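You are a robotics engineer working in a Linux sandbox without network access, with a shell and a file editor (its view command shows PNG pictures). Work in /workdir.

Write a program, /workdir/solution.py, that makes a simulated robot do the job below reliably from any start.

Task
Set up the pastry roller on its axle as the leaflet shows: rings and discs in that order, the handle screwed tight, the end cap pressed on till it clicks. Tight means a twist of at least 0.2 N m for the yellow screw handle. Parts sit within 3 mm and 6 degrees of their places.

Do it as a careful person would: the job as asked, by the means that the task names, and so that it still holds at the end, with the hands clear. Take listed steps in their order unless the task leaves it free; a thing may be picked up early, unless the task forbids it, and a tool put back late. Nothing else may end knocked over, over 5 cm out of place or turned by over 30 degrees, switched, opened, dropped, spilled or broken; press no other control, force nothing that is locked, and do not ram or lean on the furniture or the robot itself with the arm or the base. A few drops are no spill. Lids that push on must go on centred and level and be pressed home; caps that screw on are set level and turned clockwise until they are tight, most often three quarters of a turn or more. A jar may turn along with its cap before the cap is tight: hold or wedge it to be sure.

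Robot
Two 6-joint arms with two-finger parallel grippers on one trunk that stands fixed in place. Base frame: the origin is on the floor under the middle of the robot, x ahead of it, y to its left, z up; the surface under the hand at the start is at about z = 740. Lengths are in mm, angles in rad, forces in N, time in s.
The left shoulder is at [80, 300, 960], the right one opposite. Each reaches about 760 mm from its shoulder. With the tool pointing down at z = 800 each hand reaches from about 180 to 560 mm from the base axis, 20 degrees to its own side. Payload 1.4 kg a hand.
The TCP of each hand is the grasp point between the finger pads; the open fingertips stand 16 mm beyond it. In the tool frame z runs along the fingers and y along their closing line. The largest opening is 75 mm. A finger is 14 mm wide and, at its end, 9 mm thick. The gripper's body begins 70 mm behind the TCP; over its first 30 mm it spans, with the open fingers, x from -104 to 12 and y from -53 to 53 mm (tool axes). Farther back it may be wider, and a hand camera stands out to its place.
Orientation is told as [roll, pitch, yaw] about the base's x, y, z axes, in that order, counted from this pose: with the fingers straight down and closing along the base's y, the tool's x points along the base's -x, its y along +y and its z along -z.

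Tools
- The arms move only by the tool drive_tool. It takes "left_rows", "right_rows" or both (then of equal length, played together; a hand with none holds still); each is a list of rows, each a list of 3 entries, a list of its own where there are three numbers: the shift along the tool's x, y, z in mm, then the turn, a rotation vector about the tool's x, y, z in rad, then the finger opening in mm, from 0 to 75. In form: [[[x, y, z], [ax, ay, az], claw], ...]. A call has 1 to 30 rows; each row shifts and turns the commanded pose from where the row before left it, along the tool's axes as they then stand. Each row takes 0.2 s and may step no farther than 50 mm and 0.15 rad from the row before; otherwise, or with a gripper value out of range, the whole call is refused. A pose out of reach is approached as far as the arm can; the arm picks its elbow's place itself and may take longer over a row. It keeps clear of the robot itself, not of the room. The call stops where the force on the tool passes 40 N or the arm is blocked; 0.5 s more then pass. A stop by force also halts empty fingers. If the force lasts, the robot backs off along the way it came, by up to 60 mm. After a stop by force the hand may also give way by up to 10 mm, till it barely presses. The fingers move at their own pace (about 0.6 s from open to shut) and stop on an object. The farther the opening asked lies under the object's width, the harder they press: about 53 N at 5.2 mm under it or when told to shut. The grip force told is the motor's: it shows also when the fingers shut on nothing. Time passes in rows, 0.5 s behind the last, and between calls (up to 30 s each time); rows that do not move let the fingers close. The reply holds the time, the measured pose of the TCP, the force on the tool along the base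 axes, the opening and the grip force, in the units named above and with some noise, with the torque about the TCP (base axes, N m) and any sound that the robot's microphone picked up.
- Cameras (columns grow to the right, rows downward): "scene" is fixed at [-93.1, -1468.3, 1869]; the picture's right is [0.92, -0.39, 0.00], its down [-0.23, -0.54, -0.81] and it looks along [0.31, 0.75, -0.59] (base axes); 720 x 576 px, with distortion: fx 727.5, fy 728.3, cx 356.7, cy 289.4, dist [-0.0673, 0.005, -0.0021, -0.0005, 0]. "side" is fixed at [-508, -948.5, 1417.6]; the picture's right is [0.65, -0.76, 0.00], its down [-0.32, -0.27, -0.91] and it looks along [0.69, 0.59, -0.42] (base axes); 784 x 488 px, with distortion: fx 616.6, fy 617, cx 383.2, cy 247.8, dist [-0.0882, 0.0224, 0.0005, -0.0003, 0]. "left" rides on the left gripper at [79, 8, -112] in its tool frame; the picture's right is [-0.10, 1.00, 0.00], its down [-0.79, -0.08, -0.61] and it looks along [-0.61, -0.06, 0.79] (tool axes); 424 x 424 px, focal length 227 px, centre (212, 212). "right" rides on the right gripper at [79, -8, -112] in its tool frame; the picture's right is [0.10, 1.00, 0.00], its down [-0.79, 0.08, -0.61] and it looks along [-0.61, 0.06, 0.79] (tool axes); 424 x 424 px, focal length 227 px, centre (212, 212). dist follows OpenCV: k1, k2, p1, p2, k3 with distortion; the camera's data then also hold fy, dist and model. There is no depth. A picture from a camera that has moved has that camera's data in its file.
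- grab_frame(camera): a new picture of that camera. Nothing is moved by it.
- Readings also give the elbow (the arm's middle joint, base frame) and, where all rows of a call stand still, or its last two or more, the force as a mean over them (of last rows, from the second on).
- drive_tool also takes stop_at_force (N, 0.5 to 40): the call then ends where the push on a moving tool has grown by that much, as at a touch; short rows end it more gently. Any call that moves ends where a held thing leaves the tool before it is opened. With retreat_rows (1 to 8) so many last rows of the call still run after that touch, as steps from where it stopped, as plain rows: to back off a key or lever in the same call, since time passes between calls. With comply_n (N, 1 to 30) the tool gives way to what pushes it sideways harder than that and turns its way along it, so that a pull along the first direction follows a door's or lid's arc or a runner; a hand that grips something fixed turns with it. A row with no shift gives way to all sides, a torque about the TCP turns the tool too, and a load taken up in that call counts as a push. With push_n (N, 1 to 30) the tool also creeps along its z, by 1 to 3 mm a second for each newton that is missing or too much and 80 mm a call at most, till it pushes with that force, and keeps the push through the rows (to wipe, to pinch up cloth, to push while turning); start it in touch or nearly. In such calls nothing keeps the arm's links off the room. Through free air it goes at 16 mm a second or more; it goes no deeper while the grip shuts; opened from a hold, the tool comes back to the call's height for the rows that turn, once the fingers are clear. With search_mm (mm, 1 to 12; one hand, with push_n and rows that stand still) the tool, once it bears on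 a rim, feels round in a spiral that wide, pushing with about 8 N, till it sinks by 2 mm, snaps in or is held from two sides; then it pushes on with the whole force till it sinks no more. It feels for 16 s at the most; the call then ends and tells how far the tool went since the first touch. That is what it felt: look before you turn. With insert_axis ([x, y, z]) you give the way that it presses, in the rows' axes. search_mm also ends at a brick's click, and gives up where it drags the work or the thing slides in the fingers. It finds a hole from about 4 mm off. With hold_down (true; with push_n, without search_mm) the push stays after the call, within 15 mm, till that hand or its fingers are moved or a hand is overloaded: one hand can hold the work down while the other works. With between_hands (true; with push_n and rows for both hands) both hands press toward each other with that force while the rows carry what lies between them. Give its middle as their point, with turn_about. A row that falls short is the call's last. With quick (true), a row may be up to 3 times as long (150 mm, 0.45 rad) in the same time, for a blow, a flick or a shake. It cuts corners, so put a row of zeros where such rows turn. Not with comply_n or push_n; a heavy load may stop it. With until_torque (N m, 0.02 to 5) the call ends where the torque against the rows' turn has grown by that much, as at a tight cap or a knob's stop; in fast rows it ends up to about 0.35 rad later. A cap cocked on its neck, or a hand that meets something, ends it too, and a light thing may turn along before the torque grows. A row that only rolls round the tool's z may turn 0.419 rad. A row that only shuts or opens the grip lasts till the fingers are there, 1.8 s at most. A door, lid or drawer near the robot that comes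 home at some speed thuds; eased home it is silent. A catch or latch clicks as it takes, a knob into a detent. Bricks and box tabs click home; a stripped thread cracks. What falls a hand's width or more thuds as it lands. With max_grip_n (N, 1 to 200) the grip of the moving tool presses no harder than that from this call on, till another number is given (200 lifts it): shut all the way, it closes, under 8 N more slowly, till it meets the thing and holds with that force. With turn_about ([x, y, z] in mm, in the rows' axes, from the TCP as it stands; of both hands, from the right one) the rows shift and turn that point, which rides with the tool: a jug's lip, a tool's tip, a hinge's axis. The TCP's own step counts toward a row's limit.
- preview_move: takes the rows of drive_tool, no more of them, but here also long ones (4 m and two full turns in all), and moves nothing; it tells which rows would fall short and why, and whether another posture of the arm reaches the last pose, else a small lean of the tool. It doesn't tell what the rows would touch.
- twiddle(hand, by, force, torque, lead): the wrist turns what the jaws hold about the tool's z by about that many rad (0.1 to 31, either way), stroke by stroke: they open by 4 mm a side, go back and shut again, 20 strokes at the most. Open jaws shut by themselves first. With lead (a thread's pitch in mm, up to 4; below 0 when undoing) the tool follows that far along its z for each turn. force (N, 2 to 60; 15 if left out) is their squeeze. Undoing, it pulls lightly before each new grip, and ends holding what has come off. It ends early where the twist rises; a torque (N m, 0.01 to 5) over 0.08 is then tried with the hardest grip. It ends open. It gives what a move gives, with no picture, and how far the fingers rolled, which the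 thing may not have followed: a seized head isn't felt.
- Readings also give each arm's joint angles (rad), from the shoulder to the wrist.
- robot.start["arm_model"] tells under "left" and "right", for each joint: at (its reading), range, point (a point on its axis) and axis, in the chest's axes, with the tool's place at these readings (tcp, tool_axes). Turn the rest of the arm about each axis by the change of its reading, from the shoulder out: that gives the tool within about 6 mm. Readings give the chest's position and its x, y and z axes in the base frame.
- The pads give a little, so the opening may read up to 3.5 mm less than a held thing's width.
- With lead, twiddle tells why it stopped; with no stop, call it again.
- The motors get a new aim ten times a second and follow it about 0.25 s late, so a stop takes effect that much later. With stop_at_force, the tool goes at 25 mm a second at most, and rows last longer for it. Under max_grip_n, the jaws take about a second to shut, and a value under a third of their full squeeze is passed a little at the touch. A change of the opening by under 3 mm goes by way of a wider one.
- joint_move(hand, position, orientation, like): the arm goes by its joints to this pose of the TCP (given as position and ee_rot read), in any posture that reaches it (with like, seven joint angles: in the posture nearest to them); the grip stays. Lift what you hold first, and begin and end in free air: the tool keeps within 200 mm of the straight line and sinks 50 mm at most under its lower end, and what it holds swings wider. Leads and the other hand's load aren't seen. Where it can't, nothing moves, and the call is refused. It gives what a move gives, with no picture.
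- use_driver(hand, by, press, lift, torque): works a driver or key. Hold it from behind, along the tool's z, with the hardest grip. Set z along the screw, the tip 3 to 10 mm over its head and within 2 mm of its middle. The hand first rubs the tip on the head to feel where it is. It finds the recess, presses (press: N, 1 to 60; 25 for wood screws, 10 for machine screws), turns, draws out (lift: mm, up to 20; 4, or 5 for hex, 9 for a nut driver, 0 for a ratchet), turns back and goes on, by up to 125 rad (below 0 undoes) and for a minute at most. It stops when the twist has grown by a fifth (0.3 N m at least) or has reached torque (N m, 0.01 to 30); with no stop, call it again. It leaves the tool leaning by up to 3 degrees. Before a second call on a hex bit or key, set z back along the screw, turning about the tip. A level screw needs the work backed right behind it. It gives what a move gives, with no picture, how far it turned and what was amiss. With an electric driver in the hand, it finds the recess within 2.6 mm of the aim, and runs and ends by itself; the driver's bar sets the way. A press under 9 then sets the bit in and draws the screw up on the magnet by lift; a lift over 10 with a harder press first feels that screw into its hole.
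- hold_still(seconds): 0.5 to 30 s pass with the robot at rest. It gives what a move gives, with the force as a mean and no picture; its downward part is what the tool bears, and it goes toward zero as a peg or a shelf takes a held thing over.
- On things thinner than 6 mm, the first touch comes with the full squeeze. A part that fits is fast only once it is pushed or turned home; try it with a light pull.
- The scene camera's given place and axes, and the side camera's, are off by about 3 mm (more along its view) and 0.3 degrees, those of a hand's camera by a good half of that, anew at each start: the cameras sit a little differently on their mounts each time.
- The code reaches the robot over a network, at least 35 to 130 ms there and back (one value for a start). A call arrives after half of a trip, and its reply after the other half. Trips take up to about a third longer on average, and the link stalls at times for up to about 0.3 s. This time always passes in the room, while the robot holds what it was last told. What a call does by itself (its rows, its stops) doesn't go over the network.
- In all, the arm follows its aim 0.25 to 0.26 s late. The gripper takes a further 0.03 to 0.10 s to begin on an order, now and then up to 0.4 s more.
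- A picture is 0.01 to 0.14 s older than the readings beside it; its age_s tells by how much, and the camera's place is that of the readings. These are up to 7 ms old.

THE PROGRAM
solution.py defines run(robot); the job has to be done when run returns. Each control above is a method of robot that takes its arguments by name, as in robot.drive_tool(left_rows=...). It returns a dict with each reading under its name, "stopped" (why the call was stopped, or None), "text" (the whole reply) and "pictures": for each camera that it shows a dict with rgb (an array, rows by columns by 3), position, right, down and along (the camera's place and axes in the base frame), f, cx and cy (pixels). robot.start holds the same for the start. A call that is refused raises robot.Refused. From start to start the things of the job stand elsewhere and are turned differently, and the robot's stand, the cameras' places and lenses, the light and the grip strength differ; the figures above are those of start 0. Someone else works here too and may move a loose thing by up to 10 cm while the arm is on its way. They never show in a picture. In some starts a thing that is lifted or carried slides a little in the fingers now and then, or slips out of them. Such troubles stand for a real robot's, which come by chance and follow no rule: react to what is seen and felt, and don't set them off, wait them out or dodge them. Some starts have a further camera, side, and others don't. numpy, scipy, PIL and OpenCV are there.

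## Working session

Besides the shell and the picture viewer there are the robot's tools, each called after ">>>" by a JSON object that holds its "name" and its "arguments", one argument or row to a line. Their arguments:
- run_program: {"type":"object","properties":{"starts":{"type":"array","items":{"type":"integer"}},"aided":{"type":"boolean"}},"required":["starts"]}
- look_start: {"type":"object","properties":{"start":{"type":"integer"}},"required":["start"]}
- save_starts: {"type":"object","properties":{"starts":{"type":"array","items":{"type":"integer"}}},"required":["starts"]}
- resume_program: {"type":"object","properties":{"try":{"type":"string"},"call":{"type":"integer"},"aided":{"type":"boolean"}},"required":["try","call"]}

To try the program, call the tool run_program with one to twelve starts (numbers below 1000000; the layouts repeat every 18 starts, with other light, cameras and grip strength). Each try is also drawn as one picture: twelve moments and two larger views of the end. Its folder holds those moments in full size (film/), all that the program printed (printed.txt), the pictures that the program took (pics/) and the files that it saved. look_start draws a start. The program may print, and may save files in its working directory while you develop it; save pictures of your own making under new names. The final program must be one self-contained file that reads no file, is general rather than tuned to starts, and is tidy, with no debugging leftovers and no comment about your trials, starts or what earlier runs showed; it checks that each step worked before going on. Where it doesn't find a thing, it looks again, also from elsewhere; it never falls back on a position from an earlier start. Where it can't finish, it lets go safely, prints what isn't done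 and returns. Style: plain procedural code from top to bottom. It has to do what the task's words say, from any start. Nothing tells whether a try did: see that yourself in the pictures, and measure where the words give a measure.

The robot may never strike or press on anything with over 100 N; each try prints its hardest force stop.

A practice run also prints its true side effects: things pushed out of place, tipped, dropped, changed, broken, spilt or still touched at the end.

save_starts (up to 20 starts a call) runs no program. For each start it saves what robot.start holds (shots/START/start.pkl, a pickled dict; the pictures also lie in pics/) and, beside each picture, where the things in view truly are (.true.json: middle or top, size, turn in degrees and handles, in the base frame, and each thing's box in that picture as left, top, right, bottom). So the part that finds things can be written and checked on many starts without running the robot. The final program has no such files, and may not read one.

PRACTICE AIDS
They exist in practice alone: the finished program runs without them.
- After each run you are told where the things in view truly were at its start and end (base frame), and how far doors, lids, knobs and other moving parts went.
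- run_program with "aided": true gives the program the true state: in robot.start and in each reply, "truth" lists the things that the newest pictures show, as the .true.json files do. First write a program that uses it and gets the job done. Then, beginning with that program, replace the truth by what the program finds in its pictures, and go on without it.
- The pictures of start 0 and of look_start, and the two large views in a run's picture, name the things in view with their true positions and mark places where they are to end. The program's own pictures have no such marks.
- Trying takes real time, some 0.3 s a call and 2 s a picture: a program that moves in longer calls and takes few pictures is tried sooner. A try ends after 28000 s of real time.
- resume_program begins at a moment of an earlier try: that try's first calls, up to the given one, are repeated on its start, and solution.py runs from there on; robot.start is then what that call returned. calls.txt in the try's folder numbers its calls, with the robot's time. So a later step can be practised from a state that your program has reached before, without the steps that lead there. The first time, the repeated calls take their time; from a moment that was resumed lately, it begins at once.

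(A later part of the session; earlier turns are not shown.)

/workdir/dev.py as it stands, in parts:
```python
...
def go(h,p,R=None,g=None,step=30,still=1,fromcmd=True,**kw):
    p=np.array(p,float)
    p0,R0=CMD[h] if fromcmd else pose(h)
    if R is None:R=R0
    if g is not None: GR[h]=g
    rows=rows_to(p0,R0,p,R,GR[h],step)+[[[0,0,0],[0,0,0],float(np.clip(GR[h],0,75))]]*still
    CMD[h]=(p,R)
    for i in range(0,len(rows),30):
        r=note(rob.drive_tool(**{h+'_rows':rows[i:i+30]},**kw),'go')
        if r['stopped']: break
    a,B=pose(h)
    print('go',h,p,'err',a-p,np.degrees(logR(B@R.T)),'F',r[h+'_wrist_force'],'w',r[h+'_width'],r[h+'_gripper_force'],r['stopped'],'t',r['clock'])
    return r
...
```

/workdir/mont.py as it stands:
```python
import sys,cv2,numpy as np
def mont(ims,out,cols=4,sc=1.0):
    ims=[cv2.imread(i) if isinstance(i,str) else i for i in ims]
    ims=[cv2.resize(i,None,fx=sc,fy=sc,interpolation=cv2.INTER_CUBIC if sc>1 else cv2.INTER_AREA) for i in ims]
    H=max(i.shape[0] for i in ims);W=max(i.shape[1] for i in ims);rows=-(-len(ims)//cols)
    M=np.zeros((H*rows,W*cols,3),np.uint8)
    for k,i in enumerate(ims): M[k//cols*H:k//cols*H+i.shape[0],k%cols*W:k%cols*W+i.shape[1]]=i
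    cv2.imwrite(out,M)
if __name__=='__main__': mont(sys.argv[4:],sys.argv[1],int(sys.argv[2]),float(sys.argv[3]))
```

>>> {"name": "run_program", "arguments": {
  "starts": [0,8,15],
  "aided": true
}}

```text
start 0: the program ran to its end; ended at 106 s after 86 calls; force stops 0; side effects: none; picture: runs/004_start0/film.png
truly, at the start (base frame, mm): white guide ring middle [401.0, -313.0, 761.0], turned -94.0 degrees; yellow fluted disc middle [328.0, -135.0, 761.0], turned -94.0 degrees; orange ribbed ring middle [521.0, -450.0, 749.0], turned -167.0 degrees; yellow fluted disc middle [407.0, -227.0, 761.0], turned -94.0 degrees; green dotted ring middle [475.0, -41.0, 749.0], turned 1.0 degrees; yellow fluted disc middle [487.0, -320.0, 761.0], turned -94.0 degrees; blue grooved ring middle [320.0, -406.0, 749.0], turned 18.0 degrees; yellow fluted disc middle [322.0, -221.0, 761.0], turned -94.0 degrees; white guide ring middle [500.0, -148.0, 761.0], turned -94.0 degrees; yellow screw handle middle [624.0, -367.0, 772.0], turned 151.0 degrees; black end cap middle [489.0, -537.0, 749.0], turned -15.0 degrees; roller axle middle [388.0, -432.0, 844.0], turned -90.0 degrees; clear gift box middle [383.0, 278.0, 758.0], turned -90.0 degrees; yellow pineapple cookie middle [326.0, 126.0, 757.0], turned -90.0 degrees; brown cocoa cookie middle [392.0, 126.0, 757.0], turned -90.0 degrees; red divider strip middle [517.0, 373.0, 760.0], turned -90.0 degrees
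truly, at the end (base frame, mm): white guide ring middle [401.0, -313.0, 761.0], turned -94.0 degrees; yellow fluted disc middle [328.0, -135.0, 761.0], turned -94.0 degrees; orange ribbed ring middle [521.0, -450.0, 749.0], turned -167.0 degrees; yellow fluted disc middle [407.0, -227.0, 761.0], turned -94.0 degrees; green dotted ring middle [475.0, -41.0, 749.0], turned 1.0 degrees; yellow fluted disc middle [487.0, -320.0, 761.0], turned -94.0 degrees; blue grooved ring middle [320.0, -406.0, 749.0], turned 18.0 degrees; yellow fluted disc middle [322.0, -221.0, 761.0], turned -94.0 degrees; white guide ring middle [500.0, -148.0, 761.0], turned -94.0 degrees; yellow screw handle middle [624.0, -367.0, 772.0], turned 151.0 degrees; black end cap middle [489.0, -537.0, 749.0], turned -15.0 degrees; roller axle middle [388.0, -432.0, 844.0], turned -90.0 degrees; clear gift box middle [383.0, 278.0, 758.0], turned -90.0 degrees; red divider strip middle [517.0, 373.0, 760.0], turned -90.0 degrees
.0, 0.0] w 74.9 0.1 None t 60.9
go right [ 348.375 -351.948  933.066] err [ 2.225 -3.652  3.734] [-0.748 -0.628 -0.306] F [0.1, -0.2, 0.9] w 74.9 0.1 None t 63.3
go right [ 387.179 -305.733  927.749] err [-1.279 -1.667 -0.549] [ 0.264 -0.49   0.415] F [-1.5, 0.0, -0.3] w 74.9 0.0 None t 65.8
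go right [ 284.997 -364.385 1039.459] err [-0.097 -0.215 -4.459] [ 0.043  0.368 -0.189] F [-0.4, 0.9, -1.4] w 74.9 0.0 None t 67.9
go right [ 301.723 -204.173  977.546] err [-1.723 -2.527 -1.546] [0.337 0.234 0.374] F [-1.6, -1.8, -0.7] w 74.9 0.0 None t 71.0
go right [ 379.277 -291.844  965.255] err [-1.777 -0.656  0.445] [-0.309 -0.186 -0.376] F [-2.3, 0.2, -1.5] w 74.9 0.1 None t 73.1
go right [ 325.757 -311.809  973.449] err [ 0.743 -1.391 -0.649] [ 0.262  0.265 -0.654] F [1.5, 0.4, 0.7] w 74.9 0.0 None t 75.5
go right [ 354.839 -291.034  969.627] err [-0.039 -2.866  0.073] [-0.157  0.219 -0.378] F [0.6, -1.2, 0.9] w 74.9 0.1 None t 77.4
go right [ 415.782 -214.763  956.905] err [ 1.118 -0.437  6.095] [ 0.689 -0.911  0.359] F [-0.6, 0.6, 0.3] w 74.9 0.1 None t 79.2
go right [ 431.463 -255.25   839.449] err [1.137 2.05  0.351] [0.414 0.163 0.548] F [1.4, 0.8, 0.5] w 74.9 0.2 None t 82.1
go right [ 378.377 -234.85   890.554] err [ 2.023 -2.25  -0.654] [-0.282 -0.11  -0.582] F [1.8, 0.6, -0.1] w 74.9 0.0 None t 84.4
go right [ 408.965 -250.716  966.968] err [-2.365 -0.584  0.832] [-0.032 -0.253 -0.259] F [-0.9, 1.5, -0.6] w 74.9 0.1 None t 87.0
go right [ 383.219 -310.946  949.49 ] err [ 1.981 -0.254 -0.39 ] [-0.326  0.041  0.016] F [1.3, 0.0, 1.8] w 74.9 0.0 None t 88.5
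go right [ 435.505 -221.569 1008.055] err [-1.405 -1.431  1.745] [ 0.315 -0.219  0.262] F [-2.8, -0.9, -1.9] w 74.9 0.1 None t 91.0
go right [ 260.167 -241.874  948.318] err [4.933 2.074 1.382] [ 0.843 -0.486  0.445] F [1.7, 0.9, 0.7] w 74.9 0.1 None t 93.2
go right [ 345.488 -117.514  837.889] err [-3.188 -3.286  0.611] [ 0.113  0.146 -0.525] F [-0.2, -1.4, 1.1] w 74.9 0.2 None t 95.3
go right [ 414.027 -300.327  938.333] err [-3.427  0.027  1.967] [-0.252 -0.165 -0.025] F [-2.5, 1.0, -0.3] w 74.9 0.0 None t 97.8
go right [ 319.608 -233.858  894.003] err [ 1.892 -1.542  1.097] [-0.148  0.031 -0.006] F [2.3, 0.5, 1.0] w 74.9 0.0 None t 100.3
go right [ 319.608 -233.858 1000.   ] err [-1.208 -1.742 -3.   ] [-0.103  0.232  0.147] F [-1.2, 0.0, -0.9] w 74.9 0.0 None t 102.0
go right [ 202.97  -480.165 1060.   ] err [ 0.73   0.565 -1.1  ] [ 0.425 -0.163  0.766] F [1.0, -0.8, -0.3] w 74.9 0.0 None t 105.5

start 8: the program ran to its end; ended at 146 s after 111 calls; force stops 0; side effects: none; picture: runs/004_start8/film.png
truly, at the start (base frame, mm): white guide ring middle [450.0, 92.0, 761.0], turned -45.0 degrees; yellow fluted disc middle [267.0, 153.0, 761.0], turned -45.0 degrees; orange ribbed ring middle [622.0, 185.0, 749.0], turned -73.0 degrees; yellow fluted disc middle [389.0, 153.0, 761.0], turned -45.0 degrees; green dotted ring middle [411.0, -30.0, 753.0], turned -168.0 degrees; yellow fluted disc middle [511.0, 153.0, 761.0], turned -45.0 degrees; blue grooved ring middle [305.0, 8.0, 749.0], turned -108.0 degrees; yellow fluted disc middle [328.0, 92.0, 761.0], turned -45.0 degrees; white guide ring middle [389.0, 274.0, 761.0], turned -45.0 degrees; yellow screw handle middle [603.0, -45.0, 772.0], turned 76.0 degrees; black end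 cap middle [509.0, 308.0, 749.0], turned 41.0 degrees; wooden peg board middle [389.0, 153.0, 751.0], turned -45.0 degrees; yellow pineapple cookie middle [164.0, 320.0, 757.0], turned -45.0 degrees; roller axle middle [509.0, -31.0, 844.0], turned -45.0 degrees; brown cocoa cookie middle [117.0, 273.0, 757.0], turned -45.0 degrees; brown cocoa cookie middle [211.0, 366.0, 757.0], turned -45.0 degrees
truly, at the end (base frame, mm): white guide ring middle [450.0, 92.0, 761.0], turned -45.0 degrees; yellow fluted disc middle [267.0, 153.0, 761.0], turned -45.0 degrees; orange ribbed ring middle [622.0, 185.0, 749.0], turned -73.0 degrees; yellow fluted disc middle [389.0, 153.0, 761.0], turned -45.0 degrees; green dotted ring middle [411.0, -30.0, 753.0], turned -168.0 degrees; yellow fluted disc middle [511.0, 153.0, 761.0], turned -45.0 degrees; blue grooved ring middle [305.0, 8.0, 749.0], turned -108.0 degrees; yellow fluted disc middle [328.0, 92.0, 761.0], turned -45.0 degrees; white guide ring middle [389.0, 274.0, 761.0], turned -45.0 degrees; yellow screw handle middle [603.0, -45.0, 772.0], turned 76.0 degrees; black end cap middle [509.0, 308.0, 749.0], turned 41.0 degrees; yellow pineapple cookie middle [211.0, 460.0, 757.0], turned -45.0 degrees; brown cocoa cookie middle [257.0, 506.0, 757.0], turned -45.0 degrees; white sugar cookie middle [164.0, 413.0, 757.0], turned -45.0 degrees; yellow pineapple cookie middle [304.0, 460.0, 757.0], turned -45.0 degrees; brown cocoa cookie middle [211.0, 366.0, 757.0], turned -45.0 degrees
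 [ 0.272 -0.618  0.168] F [0.5, -1.1, 0.8] w 74.8 0.1 None t 98.7
go left [269.965 229.83  938.243] err [-0.765  0.37  -2.943] [-0.349  0.176 -0.555] F [0.4, 1.0, -1.3] w 74.8 0.0 None t 101.7
go left [323.887 146.975 839.543] err [1.113 2.825 1.257] [ 0.023 -0.802 -0.126] F [-2.0, 1.7, -0.7] w 74.8 0.0 None t 103.7
go left [305.115 251.683 973.173] err [-2.015  0.317 -4.973] [0.687 1.151 0.106] F [-0.9, 0.6, -0.6] w 74.8 0.0 None t 105.9
go left [ 292.12    94.176 1038.165] err [-1.42   1.024 -1.065] [-0.517  0.244 -0.434] F [-1.2, 2.2, -1.6] w 74.8 0.0 None t 108.5
go left [ 336.17   190.195 1042.457] err [-1.17   1.005  0.843] [ 0.012 -0.297  0.231] F [-1.4, 1.0, -0.8] w 74.8 0.2 None t 111.7
go left [461.802 136.918 858.902] err [ 2.498 -0.818  7.098] [ 0.285 -1.03  -0.432] F [-0.6, 0.0, 1.1] w 74.8 0.0 None t 114.1
go left [ 349.863  217.425 1042.009] err [-0.163 -1.925 -5.509] [-0.215  0.867 -0.895] F [0.4, -0.8, -1.5] w 74.8 0.1 None t 116.5
go left [403.124  80.798 943.296] err [-0.024  0.502  2.604] [-0.792 -0.469 -0.004] F [-1.9, 2.2, -1.1] w 74.8 0.0 None t 118.7
go left [390.959 178.654 838.248] err [ 0.241 -1.754 -2.148] [ 0.296  0.519 -0.891] F [1.3, -1.4, -0.2] w 74.8 0.0 None t 120.8
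go left [431.222 121.845 880.651] err [-1.122  0.555  1.049] [-0.65   0.052 -0.581] F [-1.2, 1.4, 0.5] w 74.8 0.0 None t 123.0
go left [465.819 161.426 844.79 ] err [-0.319 -0.326  3.21 ] [ 0.015 -0.835  0.134] F [-2.2, 0.3, -0.3] w 74.8 0.1 None t 125.2
go left [302.681 138.616 851.492] err [ 0.419  2.184 -1.092] [0.511 0.205 0.686] F [1.6, -0.1, -0.7] w 74.8 0.1 None t 128.6
go left [278.871 142.523 958.692] err [-1.571  1.077 -4.792] [ 0.416  0.738 -0.457] F [-0.4, 0.7, -1.8] w 74.8 0.1 None t 132.0
go left [409.589 253.874 980.375] err [-2.389 -0.374  0.925] [ 0.026 -0.217  0.276] F [-2.5, -0.3, -0.7] w 74.8 0.0 None t 135.2
go left [325.352 211.414 992.126] err [ 3.648  1.886 -0.426] [ 0.24  -0.295  0.725] F [1.7, 0.1, 0.6] w 74.8 0.1 None t 137.0
go left [ 289.988  167.55  1025.125] err [-2.188  0.85  -1.625] [-0.189 -0.096 -0.499] F [-0.4, 0.2, -1.1] w 74.8 0.1 None t 140.6
go left [285.133 151.348 931.184] err [-0.633 -1.148  0.916] [-0.299  0.812 -0.36 ] F [0.9, -2.0, -0.2] w 74.8 0.1 None t 142.3
go left [ 285.133  151.348 1000.   ] err [-2.033 -0.148 -5.4  ] [ 0.042  1.051 -0.499] F [0.3, 1.5, -1.0] w 74.8 0.2 None t 143.9
go left [ 202.97   480.165 1060.   ] err [ 0.43   0.235 -3.2  ] [0.354 0.078 0.172] F [-1.0, -1.4, -1.2] w 74.8 0.0 None t 146.4

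start 15: the program ran to its end; ended at 162 s after 112 calls; force stops 0; side effects: none; picture: runs/004_start15/film.png
truly, at the start (base frame, mm): white guide ring middle [389.0, 120.0, 761.0], turned -44.0 degrees; yellow fluted disc middle [205.0, 178.0, 761.0], turned -44.0 degrees; orange ribbed ring middle [489.0, 18.0, 749.0], turned 46.0 degrees; yellow fluted disc middle [327.0, 180.0, 761.0], turned -44.0 degrees; green dotted ring middle [586.0, 73.0, 749.0], turned 112.0 degrees; yellow fluted disc middle [449.0, 182.0, 761.0], turned -44.0 degrees; blue grooved ring middle [411.0, 332.0, 749.0], turned 136.0 degrees; yellow fluted disc middle [267.0, 118.0, 761.0], turned -44.0 degrees; white guide ring middle [325.0, 302.0, 761.0], turned -44.0 degrees; yellow screw handle middle [546.0, 153.0, 772.0], turned -138.0 degrees; black end cap middle [558.0, -103.0, 749.0], turned 47.0 degrees; roller axle middle [438.0, -31.0, 844.0], turned -45.0 degrees; wooden peg board middle [327.0, 180.0, 751.0], turned -44.0 degrees; brown cocoa cookie middle [140.0, 366.0, 757.0], turned -45.0 degrees; long cookie tray middle [117.0, 390.0, 744.0], turned -45.0 degrees; yellow pineapple cookie middle [233.0, 460.0, 757.0], turned -45.0 degrees
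truly, at the end (base frame, mm): white guide ring middle [389.0, 120.0, 761.0], turned -44.0 degrees; yellow fluted disc middle [205.0, 178.0, 761.0], turned -44.0 degrees; orange ribbed ring middle [489.0, 18.0, 749.0], turned 46.0 degrees; yellow fluted disc middle [327.0, 180.0, 761.0], turned -44.0 degrees; green dotted ring middle [586.0, 73.0, 749.0], turned 112.0 degrees; yellow fluted disc middle [449.0, 182.0, 761.0], turned -44.0 degrees; blue grooved ring middle [411.0, 332.0, 749.0], turned 136.0 degrees; yellow fluted disc middle [267.0, 118.0, 761.0], turned -44.0 degrees; white guide ring middle [325.0, 302.0, 761.0], turned -44.0 degrees; yellow screw handle middle [546.0, 153.0, 772.0], turned -138.0 degrees; black end cap middle [558.0, -103.0, 749.0], turned 47.0 degrees; brown cocoa cookie middle [187.0, 506.0, 757.0], turned -45.0 degrees; yellow pineapple cookie middle [233.0, 460.0, 757.0], turned -45.0 degrees; yellow pineapple cookie middle [140.0, 460.0, 757.0], turned -45.0 degrees; brown cocoa cookie middle [140.0, 366.0, 757.0], turned -45.0 degrees; long cookie tray middle [117.0, 390.0, 744.0], turned -45.0 degrees
1.517 -1.892] [-0.269  0.602  0.529] F [-2.0, 0.9, -1.5] w 74.7 0.0 None t 111.6
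go left [284.145 256.368 911.392] err [4.455 1.632 1.708] [ 0.011 -1.333  0.433] F [0.2, -0.2, 0.9] w 74.7 0.1 None t 113.6
go left [372.499 232.353 933.018] err [-2.399 -1.553 -1.418] [0.204 0.088 0.427] F [-2.3, -0.3, -0.7] w 74.7 0.0 None t 117.2
go left [275.318 177.25  979.353] err [-1.618  2.25  -2.153] [-0.029  0.083 -0.387] F [-1.1, 1.9, -0.5] w 74.7 0.1 None t 120.6
go left [416.063 230.25  972.626] err [-2.863 -0.55   0.474] [-0.14 -0.33  0.35] F [-2.2, -0.2, -1.6] w 74.7 0.1 None t 123.4
go left [267.817 248.716 928.254] err [ 1.783 -0.816 -1.954] [-0.144  0.383  0.717] F [0.5, 0.8, -0.3] w 74.7 0.0 None t 125.4
go left [352.086 181.65  994.448] err [2.314 3.75  0.152] [ 0.235 -0.43   0.682] F [-1.1, 1.0, -1.3] w 74.7 0.1 None t 127.4
go left [ 219.375  261.828 1000.   ] err [3.625 2.472 2.1  ] [ 0.426 -0.387  0.122] F [0.0, -0.7, 1.0] w 74.7 0.0 None t 129.4
go left [349.468 214.724 871.852] err [1.632 0.776 2.048] [-0.847 -0.258 -0.386] F [-1.0, 0.4, -0.6] w 74.7 0.0 None t 132.2
go left [280.687 227.102 889.641] err [ 2.413 -0.802 -0.041] [ 0.038 -0.103  0.225] F [1.5, -0.1, 0.6] w 74.7 0.0 None t 134.9
go left [345.313 203.217 932.546] err [-1.913 -0.617 -0.946] [-0.484 -0.104 -0.668] F [-1.0, 1.3, -0.9] w 74.7 0.0 None t 139.0
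go left [152.684 145.898 942.129] err [ 2.416 -1.998  0.671] [-0.577  0.13  -0.611] F [0.9, -1.1, 0.1] w 74.7 0.1 None t 141.4
go left [270.237 117.32  978.93 ] err [-2.137  4.08  -3.73 ] [0.246 0.248 0.113] F [-0.5, 0.8, -1.3] w 74.7 0.0 None t 143.4
go left [288.668  96.603 891.209] err [-2.968  1.597 -0.209] [-0.497  0.237 -0.798] F [-0.5, 0.1, -0.6] w 74.7 0.1 None t 146.0
go left [361.436 180.064 861.435] err [-1.236  0.636  2.165] [ 0.115 -0.186  0.176] F [-1.7, 0.3, 1.1] w 74.7 0.1 None t 149.2
go left [321.942 170.818 858.972] err [-2.342 -0.418  0.928] [-0.474 -0.393 -0.634] F [-2.0, 0.9, 0.7] w 74.7 0.0 None t 152.2
go left [319.657  82.149 840.985] err [-4.057 -0.849  1.715] [-0.454  0.144 -0.341] F [-0.6, 0.3, 0.3] w 74.7 0.0 None t 154.0
go left [446.124 185.743 859.685] err [-0.624 -1.443  3.115] [-0.415 -0.591  0.263] F [-2.5, 1.4, 0.3] w 74.7 0.0 None t 157.2
go left [ 446.124  185.743 1000.   ] err [ -0.624  -0.643 -44.6  ] [-0.167  0.099  0.118] F [-2.0, 0.9, -1.1] w 74.7 0.1 None t 158.7
go left [ 202.97   480.165 1060.   ] err [ -3.37    0.435 -50.3  ] [-0.741  0.449 -0.48 ] F [0.4, -0.8, -0.8] w 74.7 0.1 None t 162.4
```

```bash
cd /workdir; sed -i "s/^    print('go',h/    say('go',h/" dev.py; cat >> dev.py <<'E'
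def say(*a):
    with open('say.txt','a') as f: print(*a,file=f)
E
cat > vis0.py <<'E'
from kin import *
import pickle,json
np.set_printoptions(suppress=True,linewidth=200,precision=2)
def axes(c): return np.array([c['right'],c['down'],c['along']]).T
def project(c,P):
    X=(np.asarray(P,float)-c['position'])@axes(c);x=X[...,0]/X[...,2];y=X[...,1]/X[...,2]
    if 'dist' in c:
        k1,k2,p1,p2,k3=c['dist'];r=x*x+y*y;g=1+r*(k1+r*(k2+r*k3))
        x,y=x*g+2*p1*x*y+p2*(r+2*x*x),y*g+p1*(r+2*y*y)+2*p2*x*y
    return np.stack([c['cx']+c['f']*x,c['cy']+c.get('fy',c['f'])*y],-1)
def start(i): return pickle.load(open(f'shots/{i}/start.pkl','rb'))
def truth(i,cam='scene'): return json.load(open(f'shots/{i}/pics/000_{cam}.true.json'))['things']
E
cat > t3.py <<'E'
from vis0 import *
for cam in ['scene','side']:
  print(cam)
  for i in range(18):
    c=start(i)['pictures'][cam];out={}
    for t in truth(i,cam):
        n=t['name'].split();k=n[0][:2]+n[-1][:2]
        if k not in('whri','yedi','orri','grri','blri','blca','yeha') or 'box' not in t: continue
        a=np.linspace(0,6.28,20);r=t['size'][0]*0.33 if k!='yeha' else 5
        P=np.array(t['centre'])+np.c_[r*np.cos(a),r*np.sin(a),a*0+(t['size'][2]/2 if k!='yeha' else 0)]
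        uv=project(c,P).round().astype(int)
        try: out[k]=np.median(c['rgb'][uv[:,1],uv[:,0]],0)
        except: pass
    T=truth(i);b=np.array(T[3]['centre']);
    for k,P in [('wood',(b+T[1]['centre'])/2-[0,0,13]),('tab',np.array(T[10]['centre'])+[0,35,-9])]:
        u,v=project(c,P).round().astype(int);out[k]=np.median(c['rgb'][v-2:v+3,u-2:u+3].reshape(-1,3),0)
    f=lambda v:'%3d %2d %3d'%tuple(cv2.cvtColor(np.float32([[v]]),cv2.COLOR_RGB2HSV)[0,0]*[1,99,1])
    print('%2d'%i,'|'.join(k+' '+f(out[k]) if k in out else ' '*15 for k in('whri','yedi','orri','grri','blri','blca','wood','tab')))
E
python3 t3.py | head -19;  python3 -c "
from mont import *
import glob
f=[]
for s in (0,8,15): g=sorted(glob.glob(f'runs/004_start{s}/pics/*_right.png'))[3:5]+sorted(glob.glob(f'runs/004_start{s}/pics/*_{\"left\" if s else \"right\"}.png'))[7:9];f+=g
mont(f,'v/b.png',4,1)"
```

```text
scene
 0 whri   0  0 255|yedi  54 76 255|orri  25 73 247|grri 105 54 195|blri 218 59 169|blca 165  3  66|wood  34 46 213|tab 146 15 184
 1 whri  70  1 173|yedi  49 79 195|orri  23 77 159|grri 107 55 147|blri 218 64 130|blca 210  5  51|wood  29 47 141|tab 156 18 131
 2 whri  51 12 218|yedi  49 82 218|orri  26 82 214|grri 101 63 156|blri 215 59 154|blca  82  7  53|wood  33 53 169|tab  75  5 133
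 3 whri  30 16 209|yedi  44 81 189|orri  23 80 200|grri  98 63 139|blri 221 43 144|blca  37 11  67|wood  27 57 138|tab  92 13 159
 4 whri  30 17 216|yedi  44 86 185|orri  22 80 189|grri  98 63 118|blri 217 57 121|blca  48 15  46|wood  29 57 151|tab  96 15 113
 5 whri  60  1 255|yedi  52 68 255|orri  24 75 237|grri  99 60 158|blri 212 53 157|blca 103 14 119|wood  33 52 200|tab 120 14 168
 6 whri  40 22  33|yedi  47 84 187|orri  24 79 172|grri 101 62 120|blri 218 59 114|blca 108 12  85|wood  30 55 132|tab 116 14 120
 7 whri  32 16 222|yedi  44 84 201|orri  24 80 227|grri  96 63 151|blri 217 58 133|blca  33 13  68|wood  29 59 151|tab  91 15 162
 8 whri  40 19 217|yedi  44 84 182|orri  24 81 201|grri  94 62 142|blri 215 56 127|blca  76 18 103|wood  30 62 138|tab  90 18 153
 9 whri  37 19 231|yedi  45 81 208|orri  25 79 202|grri  92 51  87|blri 210 52 115|blca  60 19  59|wood  31 58 176|tab  93 20 133
10 whri  85  3 231|yedi  46 71 186|orri  51 30 128|grri 122 30 144|blri 211 58 149|blca 155 18 163|wood  34 48 162|tab  90 24 142
11 whri  44  9 181|yedi  48 84 204|orri  25 80 204|grri 103 62 145|blri 217 64 123|blca  36  4  60|wood  30 54 137|tab 133 15 141
12 whri  52  7 162|yedi  48 82 206|orri  25 80 190|grri 105 61 138|blri 218 63 141|blca 105  4  48|wood  31 50 152|tab 143 16 137
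13 whri  33  4 183|yedi  48 81 208|orri  23 74 210|grri 105 57 119|blri 218 64 115|blca 162  6  52|wood  29 50 142|tab 153 15 146
14 whri 162 19 120|yedi  41 61 138|orri  87  6 105|grri 118 37 115|blri 181 21 120|blca 160 19 111|wood  30 47 130|tab 157 19 121
15 whri  86  8 181|yedi  45 66 111|orri  27 76 154|grri 105 59 114|blri 215 57 106|blca 126  8  60|wood  90  5  39|tab 140 19 134
16 whri  48 11 249|yedi  48 86 240|orri  25 82 210|grri  84 42 139|blri 215 58 162|blca  79 14  74|wood  33 58 183|tab 107 16 173
17 whri  46  7 173|yedi  49 81 203|orri  24 76 162|grri 103 57 112|blri 218 57 149|blca  80  7  42|wood  30 49 155|tab 111 10  64
```

View /workdir/v/b.png

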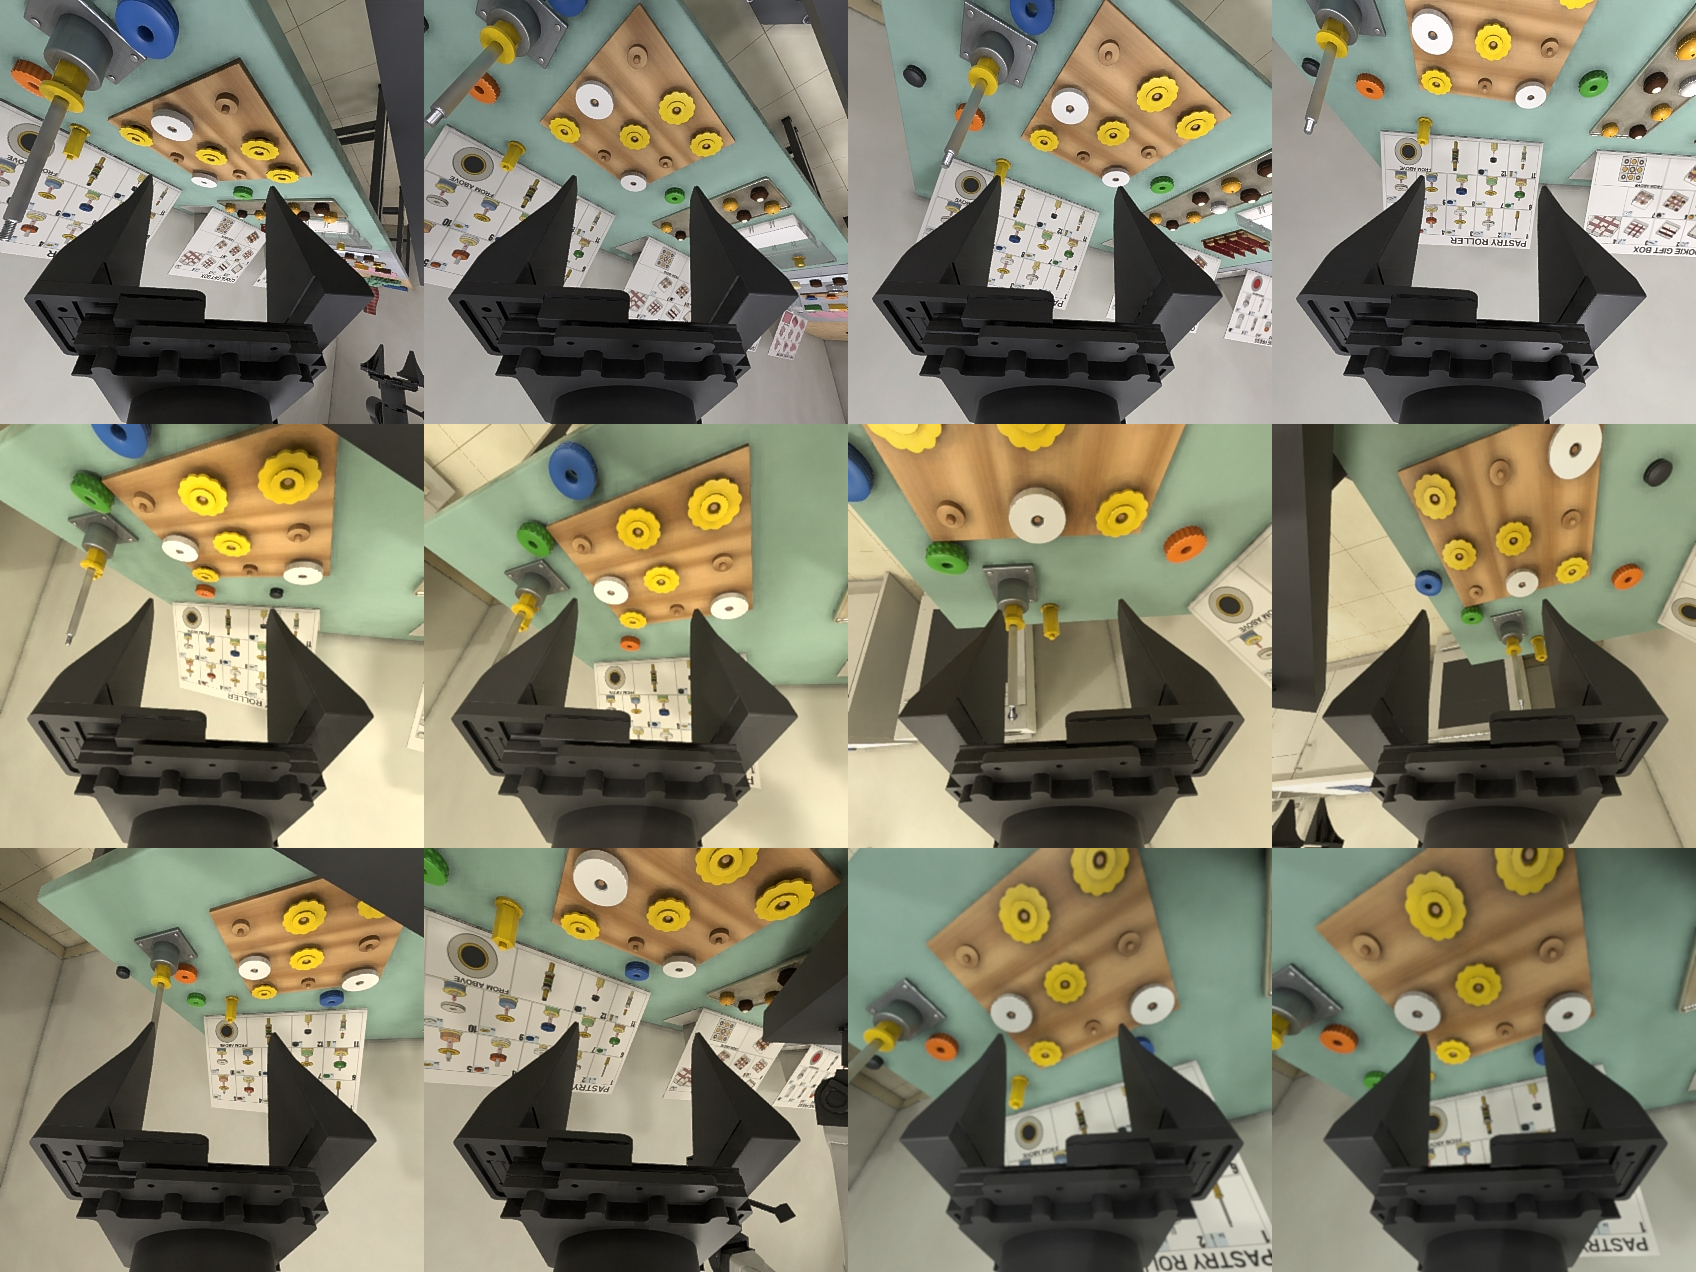

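```bash
cd /workdir; cat >> vis0.py <<'E'
def balance(rgb):
    f=rgb.astype(np.float32)+2
    v=f.max(2);a=np.log(f[...,0]/f[...,1]);b=np.log(f[...,1]/f[...,2])
    m=(v>90)&(v<250)&(a>-0.04)&(a<0.2)&(b>-0.06)&(b<0.3)
    return f
def chroma(f): return f/f.sum(-1,keepdims=True)
def sample(img,uv):
    sh=uv.shape[:-1];m=uv.reshape(1,-1,2).astype(np.float32)
    if uv.ndim==3: m=uv.astype(np.float32)
    return cv2.remap(img,m,None,cv2.INTER_LINEAR,borderMode=cv2.BORDER_REPLICATE).reshape(*sh,*img.shape[2:])
def circ(r,z,n=48):
    a=np.arange(n)*2*np.pi/n;return np.c_[r*np.cos(a),r*np.sin(a),np.full(n,z)]
def hull_samples(c,P,gap=2.0):
    uv=project(c,P)
    if ((P-c['position'])@c['along']).min()<15: return np.zeros((0,3)),np.zeros((0,2))
    i=cv2.convexHull(uv.astype(np.float32),returnPoints=False,clockwise=False).ravel();j=np.roll(i,-1)
    d=uv[j]-uv[i];L=np.linalg.norm(d,axis=1);cum=np.r_[0,np.cumsum(L)]
    s=np.arange(gap/2,cum[-1],max(gap,cum[-1]/400));k=np.searchsorted(cum,s)-1;t=(s-cum[k])/L[k]
    n=np.c_[d[k,1],-d[k,0]]/L[k,None]
    return P[i[k]]+(P[j[k]]-P[i[k]])*t[:,None],n
E
cat > t4.py <<'E'
from vis0 import *
for s in(0,8,15):
  L=pickle.load(open(f'runs/004_start{s}/log.pkl','rb'))
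  for h in ['scene','right','left']:
    P=[d['pictures'][h] for d in L if d['tag']=='pic' and h in d['pictures']]
    for c in P[:3]:
        f=c['rgb'].astype(np.float32)+2;v=f.max(2);a=np.log(f[...,0]/f[...,1]);b=np.log(f[...,1]/f[...,2])
        m=(a<-0.04)&(a>-0.35)&(b>-0.05)&(b<0.4)&(v>80)
        g=f[380:420,160:260].mean((0,1))
        br=(v>np.percentile(v[(abs(a)<0.2)&(abs(b)<0.3)],80))&(abs(a)<0.2)&(abs(b)<0.3)
        print(s,h,'table',np.median(f[m],0),np.array([np.median(a[m]),np.median(b[m])]),'grip',g,np.log(g[:2]/g[1:]),'bright',np.array([np.median(a[br]),np.median(b[br])]))
E
python3 t4.py
```

```text
0 scene table [153. 181. 165.] [-0.17  0.09] grip [55.01 55.42 55.84] [-0.01 -0.01] bright [0.02 0.07]
0 right table [143. 167. 156.] [-0.16  0.06] grip [27.15 26.59 26.93] [ 0.02 -0.01] bright [0.02 0.02]
0 right table [155. 181. 170.] [-0.16  0.06] grip [25.97 25.38 25.5 ] [ 0.02 -0.  ] bright [0.02 0.02]
0 right table [134. 158. 148.] [-0.16  0.06] grip [24.03 23.27 22.89] [0.03 0.02] bright [0.02 0.03]
8 scene table [130. 144. 115.] [-0.1   0.22] grip [124.06 112.81  85.4 ] [0.1  0.28] bright [0.07 0.16]
8 right table [150. 170. 137.] [-0.12  0.21] grip [36.47 34.   27.28] [0.07 0.22] bright [0.05 0.17]
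8 right table [142. 162. 129.] [-0.13  0.22] grip [48.49 45.78 39.35] [0.06 0.15] bright [0.05 0.18]
8 right table [162. 182. 147.] [-0.12  0.21] grip [43.64 41.06 34.93] [0.06 0.16] bright [0.05 0.18]
8 left table [136. 152. 123.] [-0.12  0.21] grip [38.99 37.02 29.68] [0.05 0.22] bright [0.05 0.18]
8 left table [151. 168. 137.] [-0.11  0.21] grip [41.9  39.57 31.98] [0.06 0.21] bright [0.05 0.18]
8 left table [150. 168. 136.] [-0.12  0.21] grip [56.56 53.13 45.49] [0.06 0.16] bright [0.06 0.2 ]
15 scene table [112. 138. 119.] [-0.21  0.14] grip [96.3  98.18 82.53] [-0.02  0.17] bright [-0.02  0.09]
15 right table [128. 148. 124.] [-0.14  0.18] grip [27.68 25.85 21.93] [0.07 0.16] bright [0.05 0.12]
15 right table [126. 146. 122.] [-0.15  0.18] grip [33.32 31.55 28.19] [0.05 0.11] bright [0.05 0.12]
15 right table [146. 169. 142.] [-0.15  0.17] grip [33.04 31.13 27.59] [0.06 0.12] bright [0.04 0.13]
15 left table [124. 150. 132.] [-0.19  0.13] grip [42.28 42.86 41.61] [-0.01  0.03] bright [0.   0.08]
15 left table [118. 142. 124.] [-0.19  0.14] grip [23.4  23.5  21.84] [-0.    0.07] bright [0.   0.08]
15 left table [132. 159. 140.] [-0.18  0.13] grip [37.27 37.75 35.62] [-0.01  0.06] bright [0.01 0.08]
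```

```bash
cd /workdir; cat >> vis0.py <<'E'
def balance(rgb):
    f=rgb.astype(np.float32)+2
    a=np.log(f[...,0]/f[...,1]);b=np.log(f[...,1]/f[...,2])
    m=(a<-0.05)&(a>-0.35)&(b>-0.05)&(b<0.35)&(f[...,1]>70)
    return f*(np.float32([142,170,162])/np.median(f[m],0))
def classes(f):
    R,G,B=f[...,0],f[...,1],f[...,2];v=f.max(-1);S=R+G+B
    a=np.log(R/G);b=np.log(G/B)
    return dict(yellow=(b>0.7)&(a<0.12+0.16*b)&(a>-0.1)&(v>45),orange=(a>0.42)&(b>0.45)&(a>0.2+0.2*b)&(v>60),green=(a<-0.25)&(b>0.4)&(v>30),blue=(b<-0.2)&(a<-0.2)&(v>35),
      white=(abs(a)<0.075)&(abs(b)<0.11)&(v>150),black=(v<85)&(abs(a)<0.2)&(abs(b)<0.2),wood=(a>0.13)&(a<0.5)&(b>0.15)&(b<0.62)&(v>50),table=(a<-0.09)&(a>-0.3)&(b>-0.06)&(b<0.2)&(v>70))
def edges(f,mask,uv,n,L):
    s=np.arange(-L-2.5,L+2.6,0.5);pts=uv[:,None]+s[None,:,None]*n[:,None]
    M=sample(mask,pts);C=sample(f,pts);N=len(uv);K=len(s)
    cs=np.c_[np.zeros(N),np.cumsum(M,1)];k=np.arange(5,K-5)
    sc=(cs[:,k]-cs[:,k-5])/5-(cs[:,k+6]-cs[:,k+1])/5
    j=np.argmax(sc-0.25*abs(s[k])/L,1);good=sc[np.arange(N),j]>0.6;j=k[j]
    W=C[np.arange(N)[:,None],j[:,None]+np.arange(-5,6)]
    cin=W[:,:2].mean(1);cout=W[:,-2:].mean(1);d=cin-cout
    t=np.clip(((W-cout[:,None])*d[:,None]).sum(2)/((d*d).sum(1)[:,None]+1),0,1)
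    e=s[j]-2.75+t.sum(1)*0.5
    H,Wd=mask.shape;E=uv+e[:,None]*n
    good&=(E[:,0]>4)&(E[:,0]<Wd-5)&(E[:,1]>4)&(E[:,1]<H-5)&(uv[:,0]>0)&(uv[:,0]<Wd)&(uv[:,1]>0)&(uv[:,1]<H)
    return e,good,cout
E
cat > cal.py <<'E'
from vis0 import *
import sys
def objects(T):
    O=[];bc=np.array(T[3]['centre']);Rb=None
    # exact grid fit
    pts=np.array([T[i]['centre'][:2] for i in(0,1,3,5,7,8)])-bc[:2];y=np.radians(T[3]['yaw']);g=np.round(pts@Rz(y)[:2,:2]/86)*86
    y=np.arctan2((g[:,0]*pts[:,1]-g[:,1]*pts[:,0]).sum(),(g*pts).sum());c0=bc[:2]+(pts-g@Rz(y)[:2,:2].T).mean(0)
    for k,i in enumerate((0,1,3,5,7,8)):
        c=np.r_[c0+Rz(y)[:2,:2]@g[k],0]
        if 'white' in T[i]['name']: O.append(('white',c+np.vstack([circ(28,756.5),circ(28,765.5)])))
        else: O.append(('yellow',c+np.vstack([circ(25.6,759.5),circ(25.6,762.5)])))
    O.append(('wood',np.r_[c0,0]+np.array([[a,b,z] for a in(-122,122) for b in(-122,122) for z in(740,748)])@Rz(y).T))
    for t in T:
        n=t['name'].split()[0]
        if n in('orange','green','blue') and t['centre'][2]==749: O.append((n,np.r_[t['centre'][:2],0]+np.vstack([circ(23.6,741),circ(23.6,757)])))
    return O
def moved(c,x):
    d=dict(c);R=rv(x[3:])@axes(c);d['position']=c['position']+x[:3];d['right'],d['down'],d['along']=R.T;return d
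def fit(c,O,draw=False):
    f=balance(c['rgb']);cl={k:v.astype(np.float32) for k,v in classes(f).items()};cl['wood']=np.maximum(cl['wood'],cl['yellow'])
    x=np.zeros(6)
    for L in(20,14,8,4,3,2.5):
        cc=moved(c,x);D=[]
        for k,(n,P) in enumerate(O):
            X,nn=hull_samples(cc,P)
            if not len(X): continue
            uv=project(cc,X);e,g,co=edges(f,cl[n],uv,nn,L)
            g&=co.max(1)>85
            if n=='wood': g&=classes(co)['table']
            if n=='white' and L<8: g&=X[:,2]>760
            D.append(np.c_[X,nn,uv+e[:,None]*nn,np.full(len(X),k)][g])
        D=np.vstack(D);res=lambda x:((project(moved(c,x),D[:,:3])-D[:,5:7])*D[:,3:5]).sum(1)
        for it in range(4):
            r=res(x);J=np.array([(res(x+d)-r)/d.sum() for d in np.diag([.01]*3+[1e-5]*3)]).T
            w=1/(1+(r/(L*0.3))**2);Pm=np.diag([1/10**2]*3+[1/0.06**2]*3)*(L>5)*30
            H=J.T@(J*w[:,None])+Pm;x=x-np.linalg.solve(H,J.T@(w*r)+Pm@x)
    r=res(x)
    if draw:
        im=cv2.resize(c['rgb'][:,:,::-1],None,fx=3,fy=3,interpolation=cv2.INTER_CUBIC)
        for p,q in zip(project(moved(c,x),D[:,:3]),D[:,5:7]):
            cv2.circle(im,tuple(int(v) for v in p*3+1.5),1,(0,0,255),-1);im[int(q[1]*3+1.5),int(q[0]*3+1.5)]=(255,0,0)
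        return im[:750]
    return x,np.sqrt(np.diag(np.linalg.inv(H))),np.median(abs(r)),len(r),{O[int(k)][0]:round(np.median(r[D[:,7]==k]),2) for k in np.unique(D[:,7])}
if __name__=='__main__':
  out=[]
  for s in(0,8,15):
    L=pickle.load(open(f'runs/004_start{s}/log.pkl','rb'));O=objects(truth(s));last=None
    for d in L:
        if d['tag']!='pic': prev=last;last=d;continue
        h,c=list(d['pictures'].items())[0]
        if h not in SIDE: continue
        x,sd,md,n,b=fit(c,O)
        out.append(dict(s=s,h=h,x=x,sd=sd,md=md,n=n,cam={k:v for k,v in c.items() if k!='rgb'},d={k:v for k,v in last.items() if k!='pictures'},prev={k:v for k,v in prev.items() if k!='pictures'}))
        if len(out)%9==0: print(s,h,x[:3],np.degrees(x[3:]),sd[:3],round(md,2),n,{k:float(v) for k,v in b.items()})
        if len(out)==5: cv2.imwrite('v/a.png',fit(c,O,True))
  pickle.dump(out,open('cal.pkl','wb'))
E
time python3 cal.py
```

```text
Traceback (most recent call last):
  File "/workdir/cal.py", line 52, in <module>
    x,sd,md,n,b=fit(c,O)
                ~~~^^^^^
  File "/workdir/cal.py", line 32, in fit
    D=np.vstack(D);res=lambda x:((project(moved(c,x),D[:,:3])-D[:,5:7])*D[:,3:5]).sum(1)
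ValueError: need at least one array to concatenate

real	0m0.634s
user	0m0.611s
sys	0m0.081s
```

View /workdir/v/a.png

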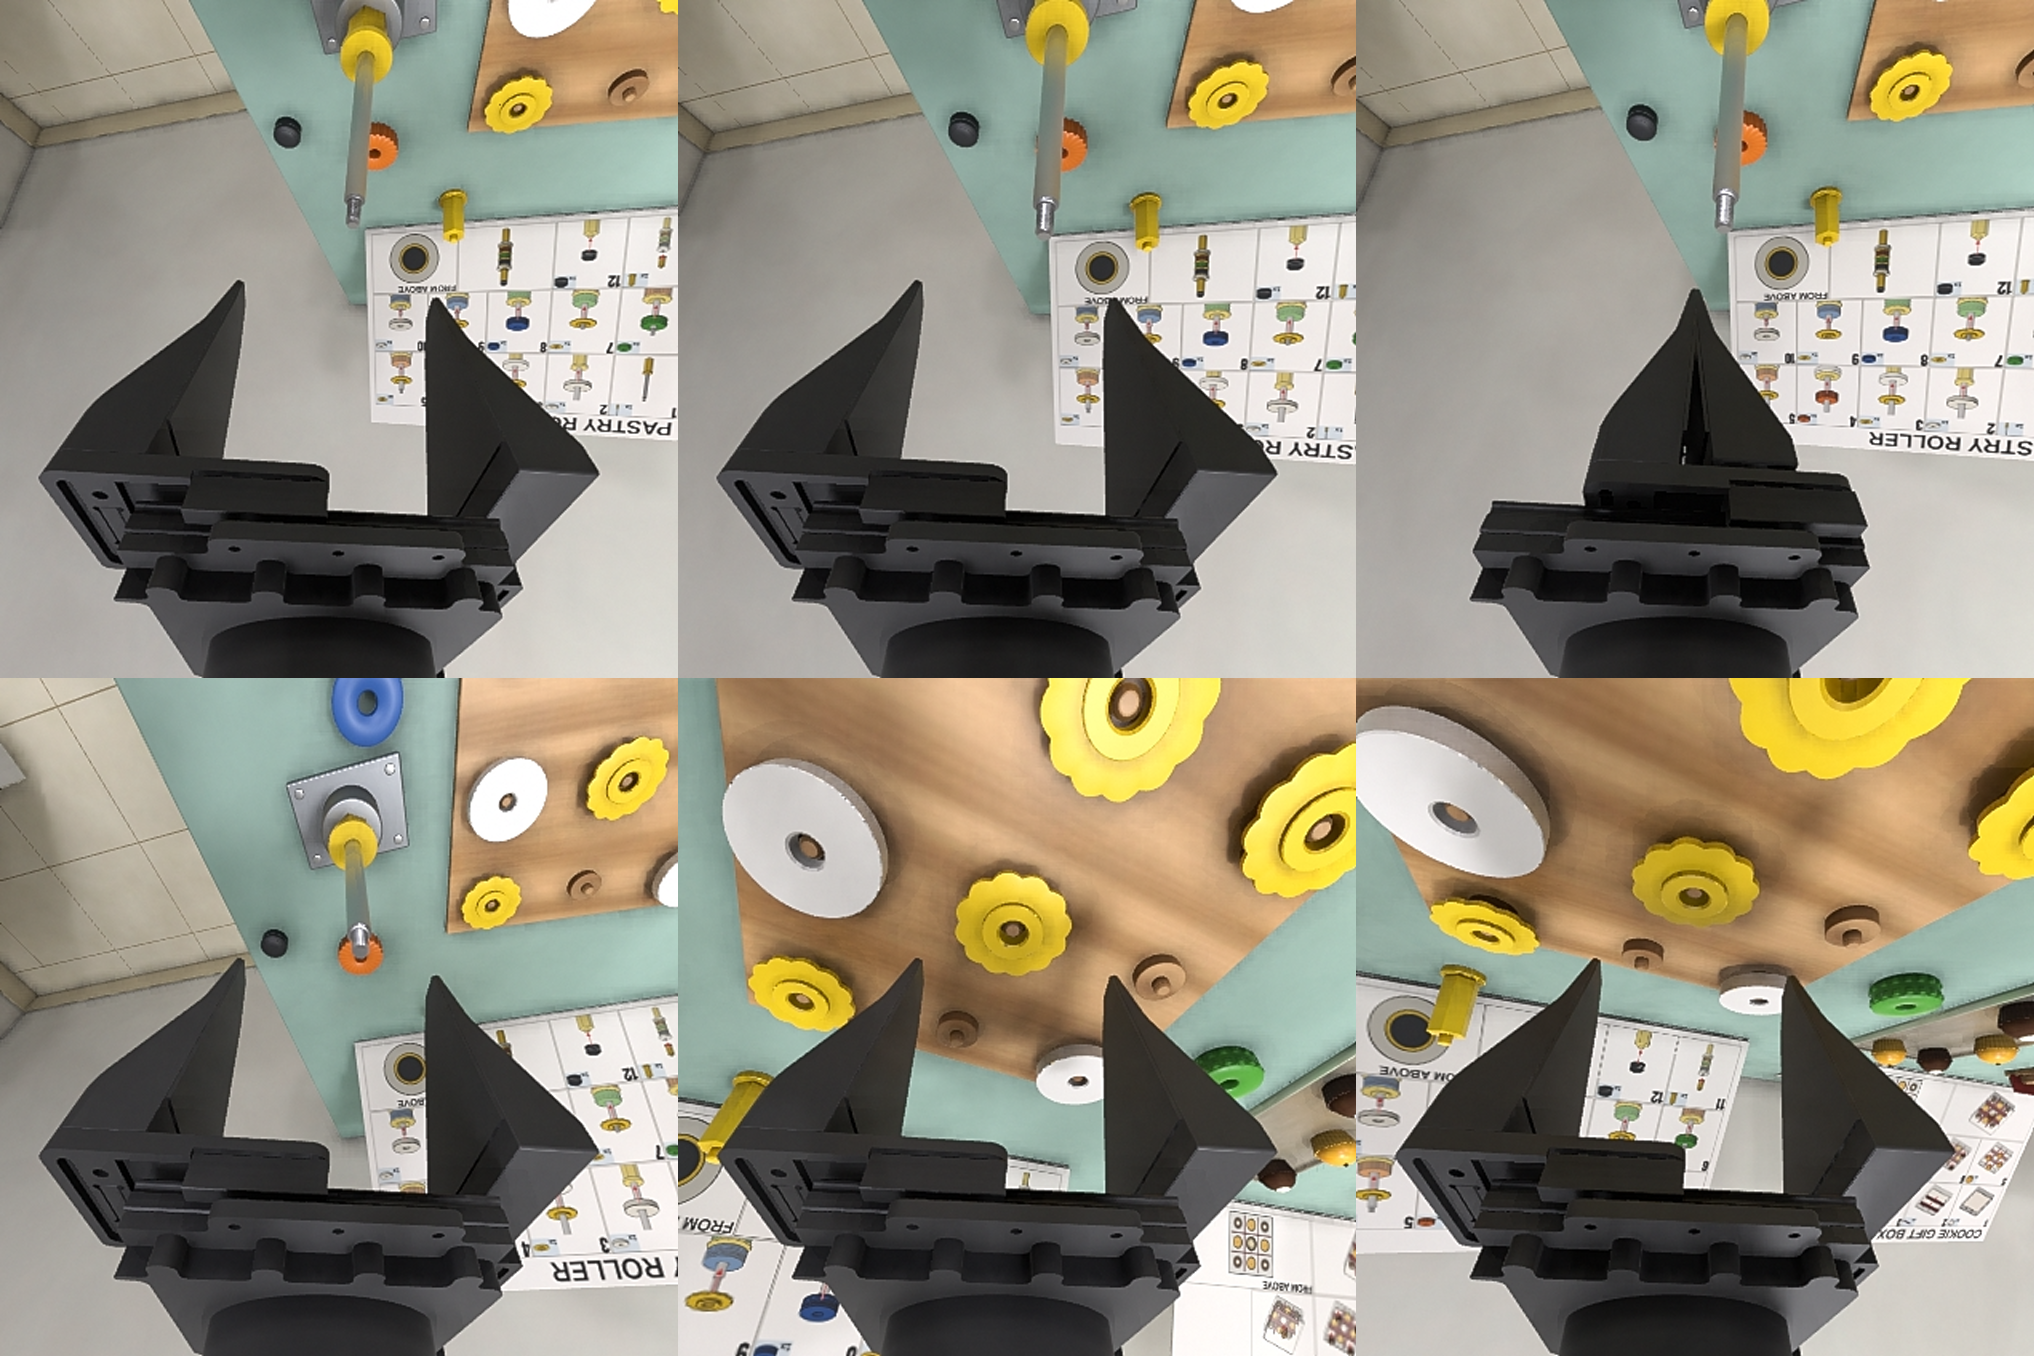

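```bash
cd /workdir; python3 - <<'E'
import re
s=open('cal.py').read()
s=s.replace("    r=res(x)\n    if draw","        if '-v' in sys.argv: print(L,len(r),x,np.median(abs(r)))\n    r=res(x)\n    if draw")
open('cal.py','w').write(s)
E
python3 cal.py -v 2>&1 | tail -22 | head -12
```

```text
20 264 [-8.85 -7.76 -4.96  0.05 -0.08 -0.01] 2.6203838362371883
14 422 [-6.31 -2.06 -0.78  0.   -0.11  0.03] 1.707403840651668
8 569 [-5.3  -2.36  0.   -0.01 -0.12  0.04] 0.5095299208603179
4 522 [-6.02 -2.67 -0.8  -0.01 -0.13  0.04] 0.40304270916422114
3 515 [-6.17 -2.63 -0.83 -0.01 -0.13  0.04] 0.38407474719777296
2.5 516 [-6.23 -2.62 -0.81 -0.01 -0.13  0.04] 0.37741348459110763
20 38 [-1.47  5.21 -1.9   0.02 -0.03  0.09] 1.2552302298061808
14 37 [-2.87  0.98 -1.85  0.04 -0.03  0.07] 1.8249401943200374
8 30 [-2.93  2.67 -0.17  0.03 -0.02  0.09] 0.9767737186408247
4 28 [ 8.59e+10  2.78e+10 -2.55e+11  2.14e+05 -1.80e+05  9.79e+04] 587.2931257600285
Traceback (most recent call last):
  File "/workdir/cal.py", line 53, in <module>
```

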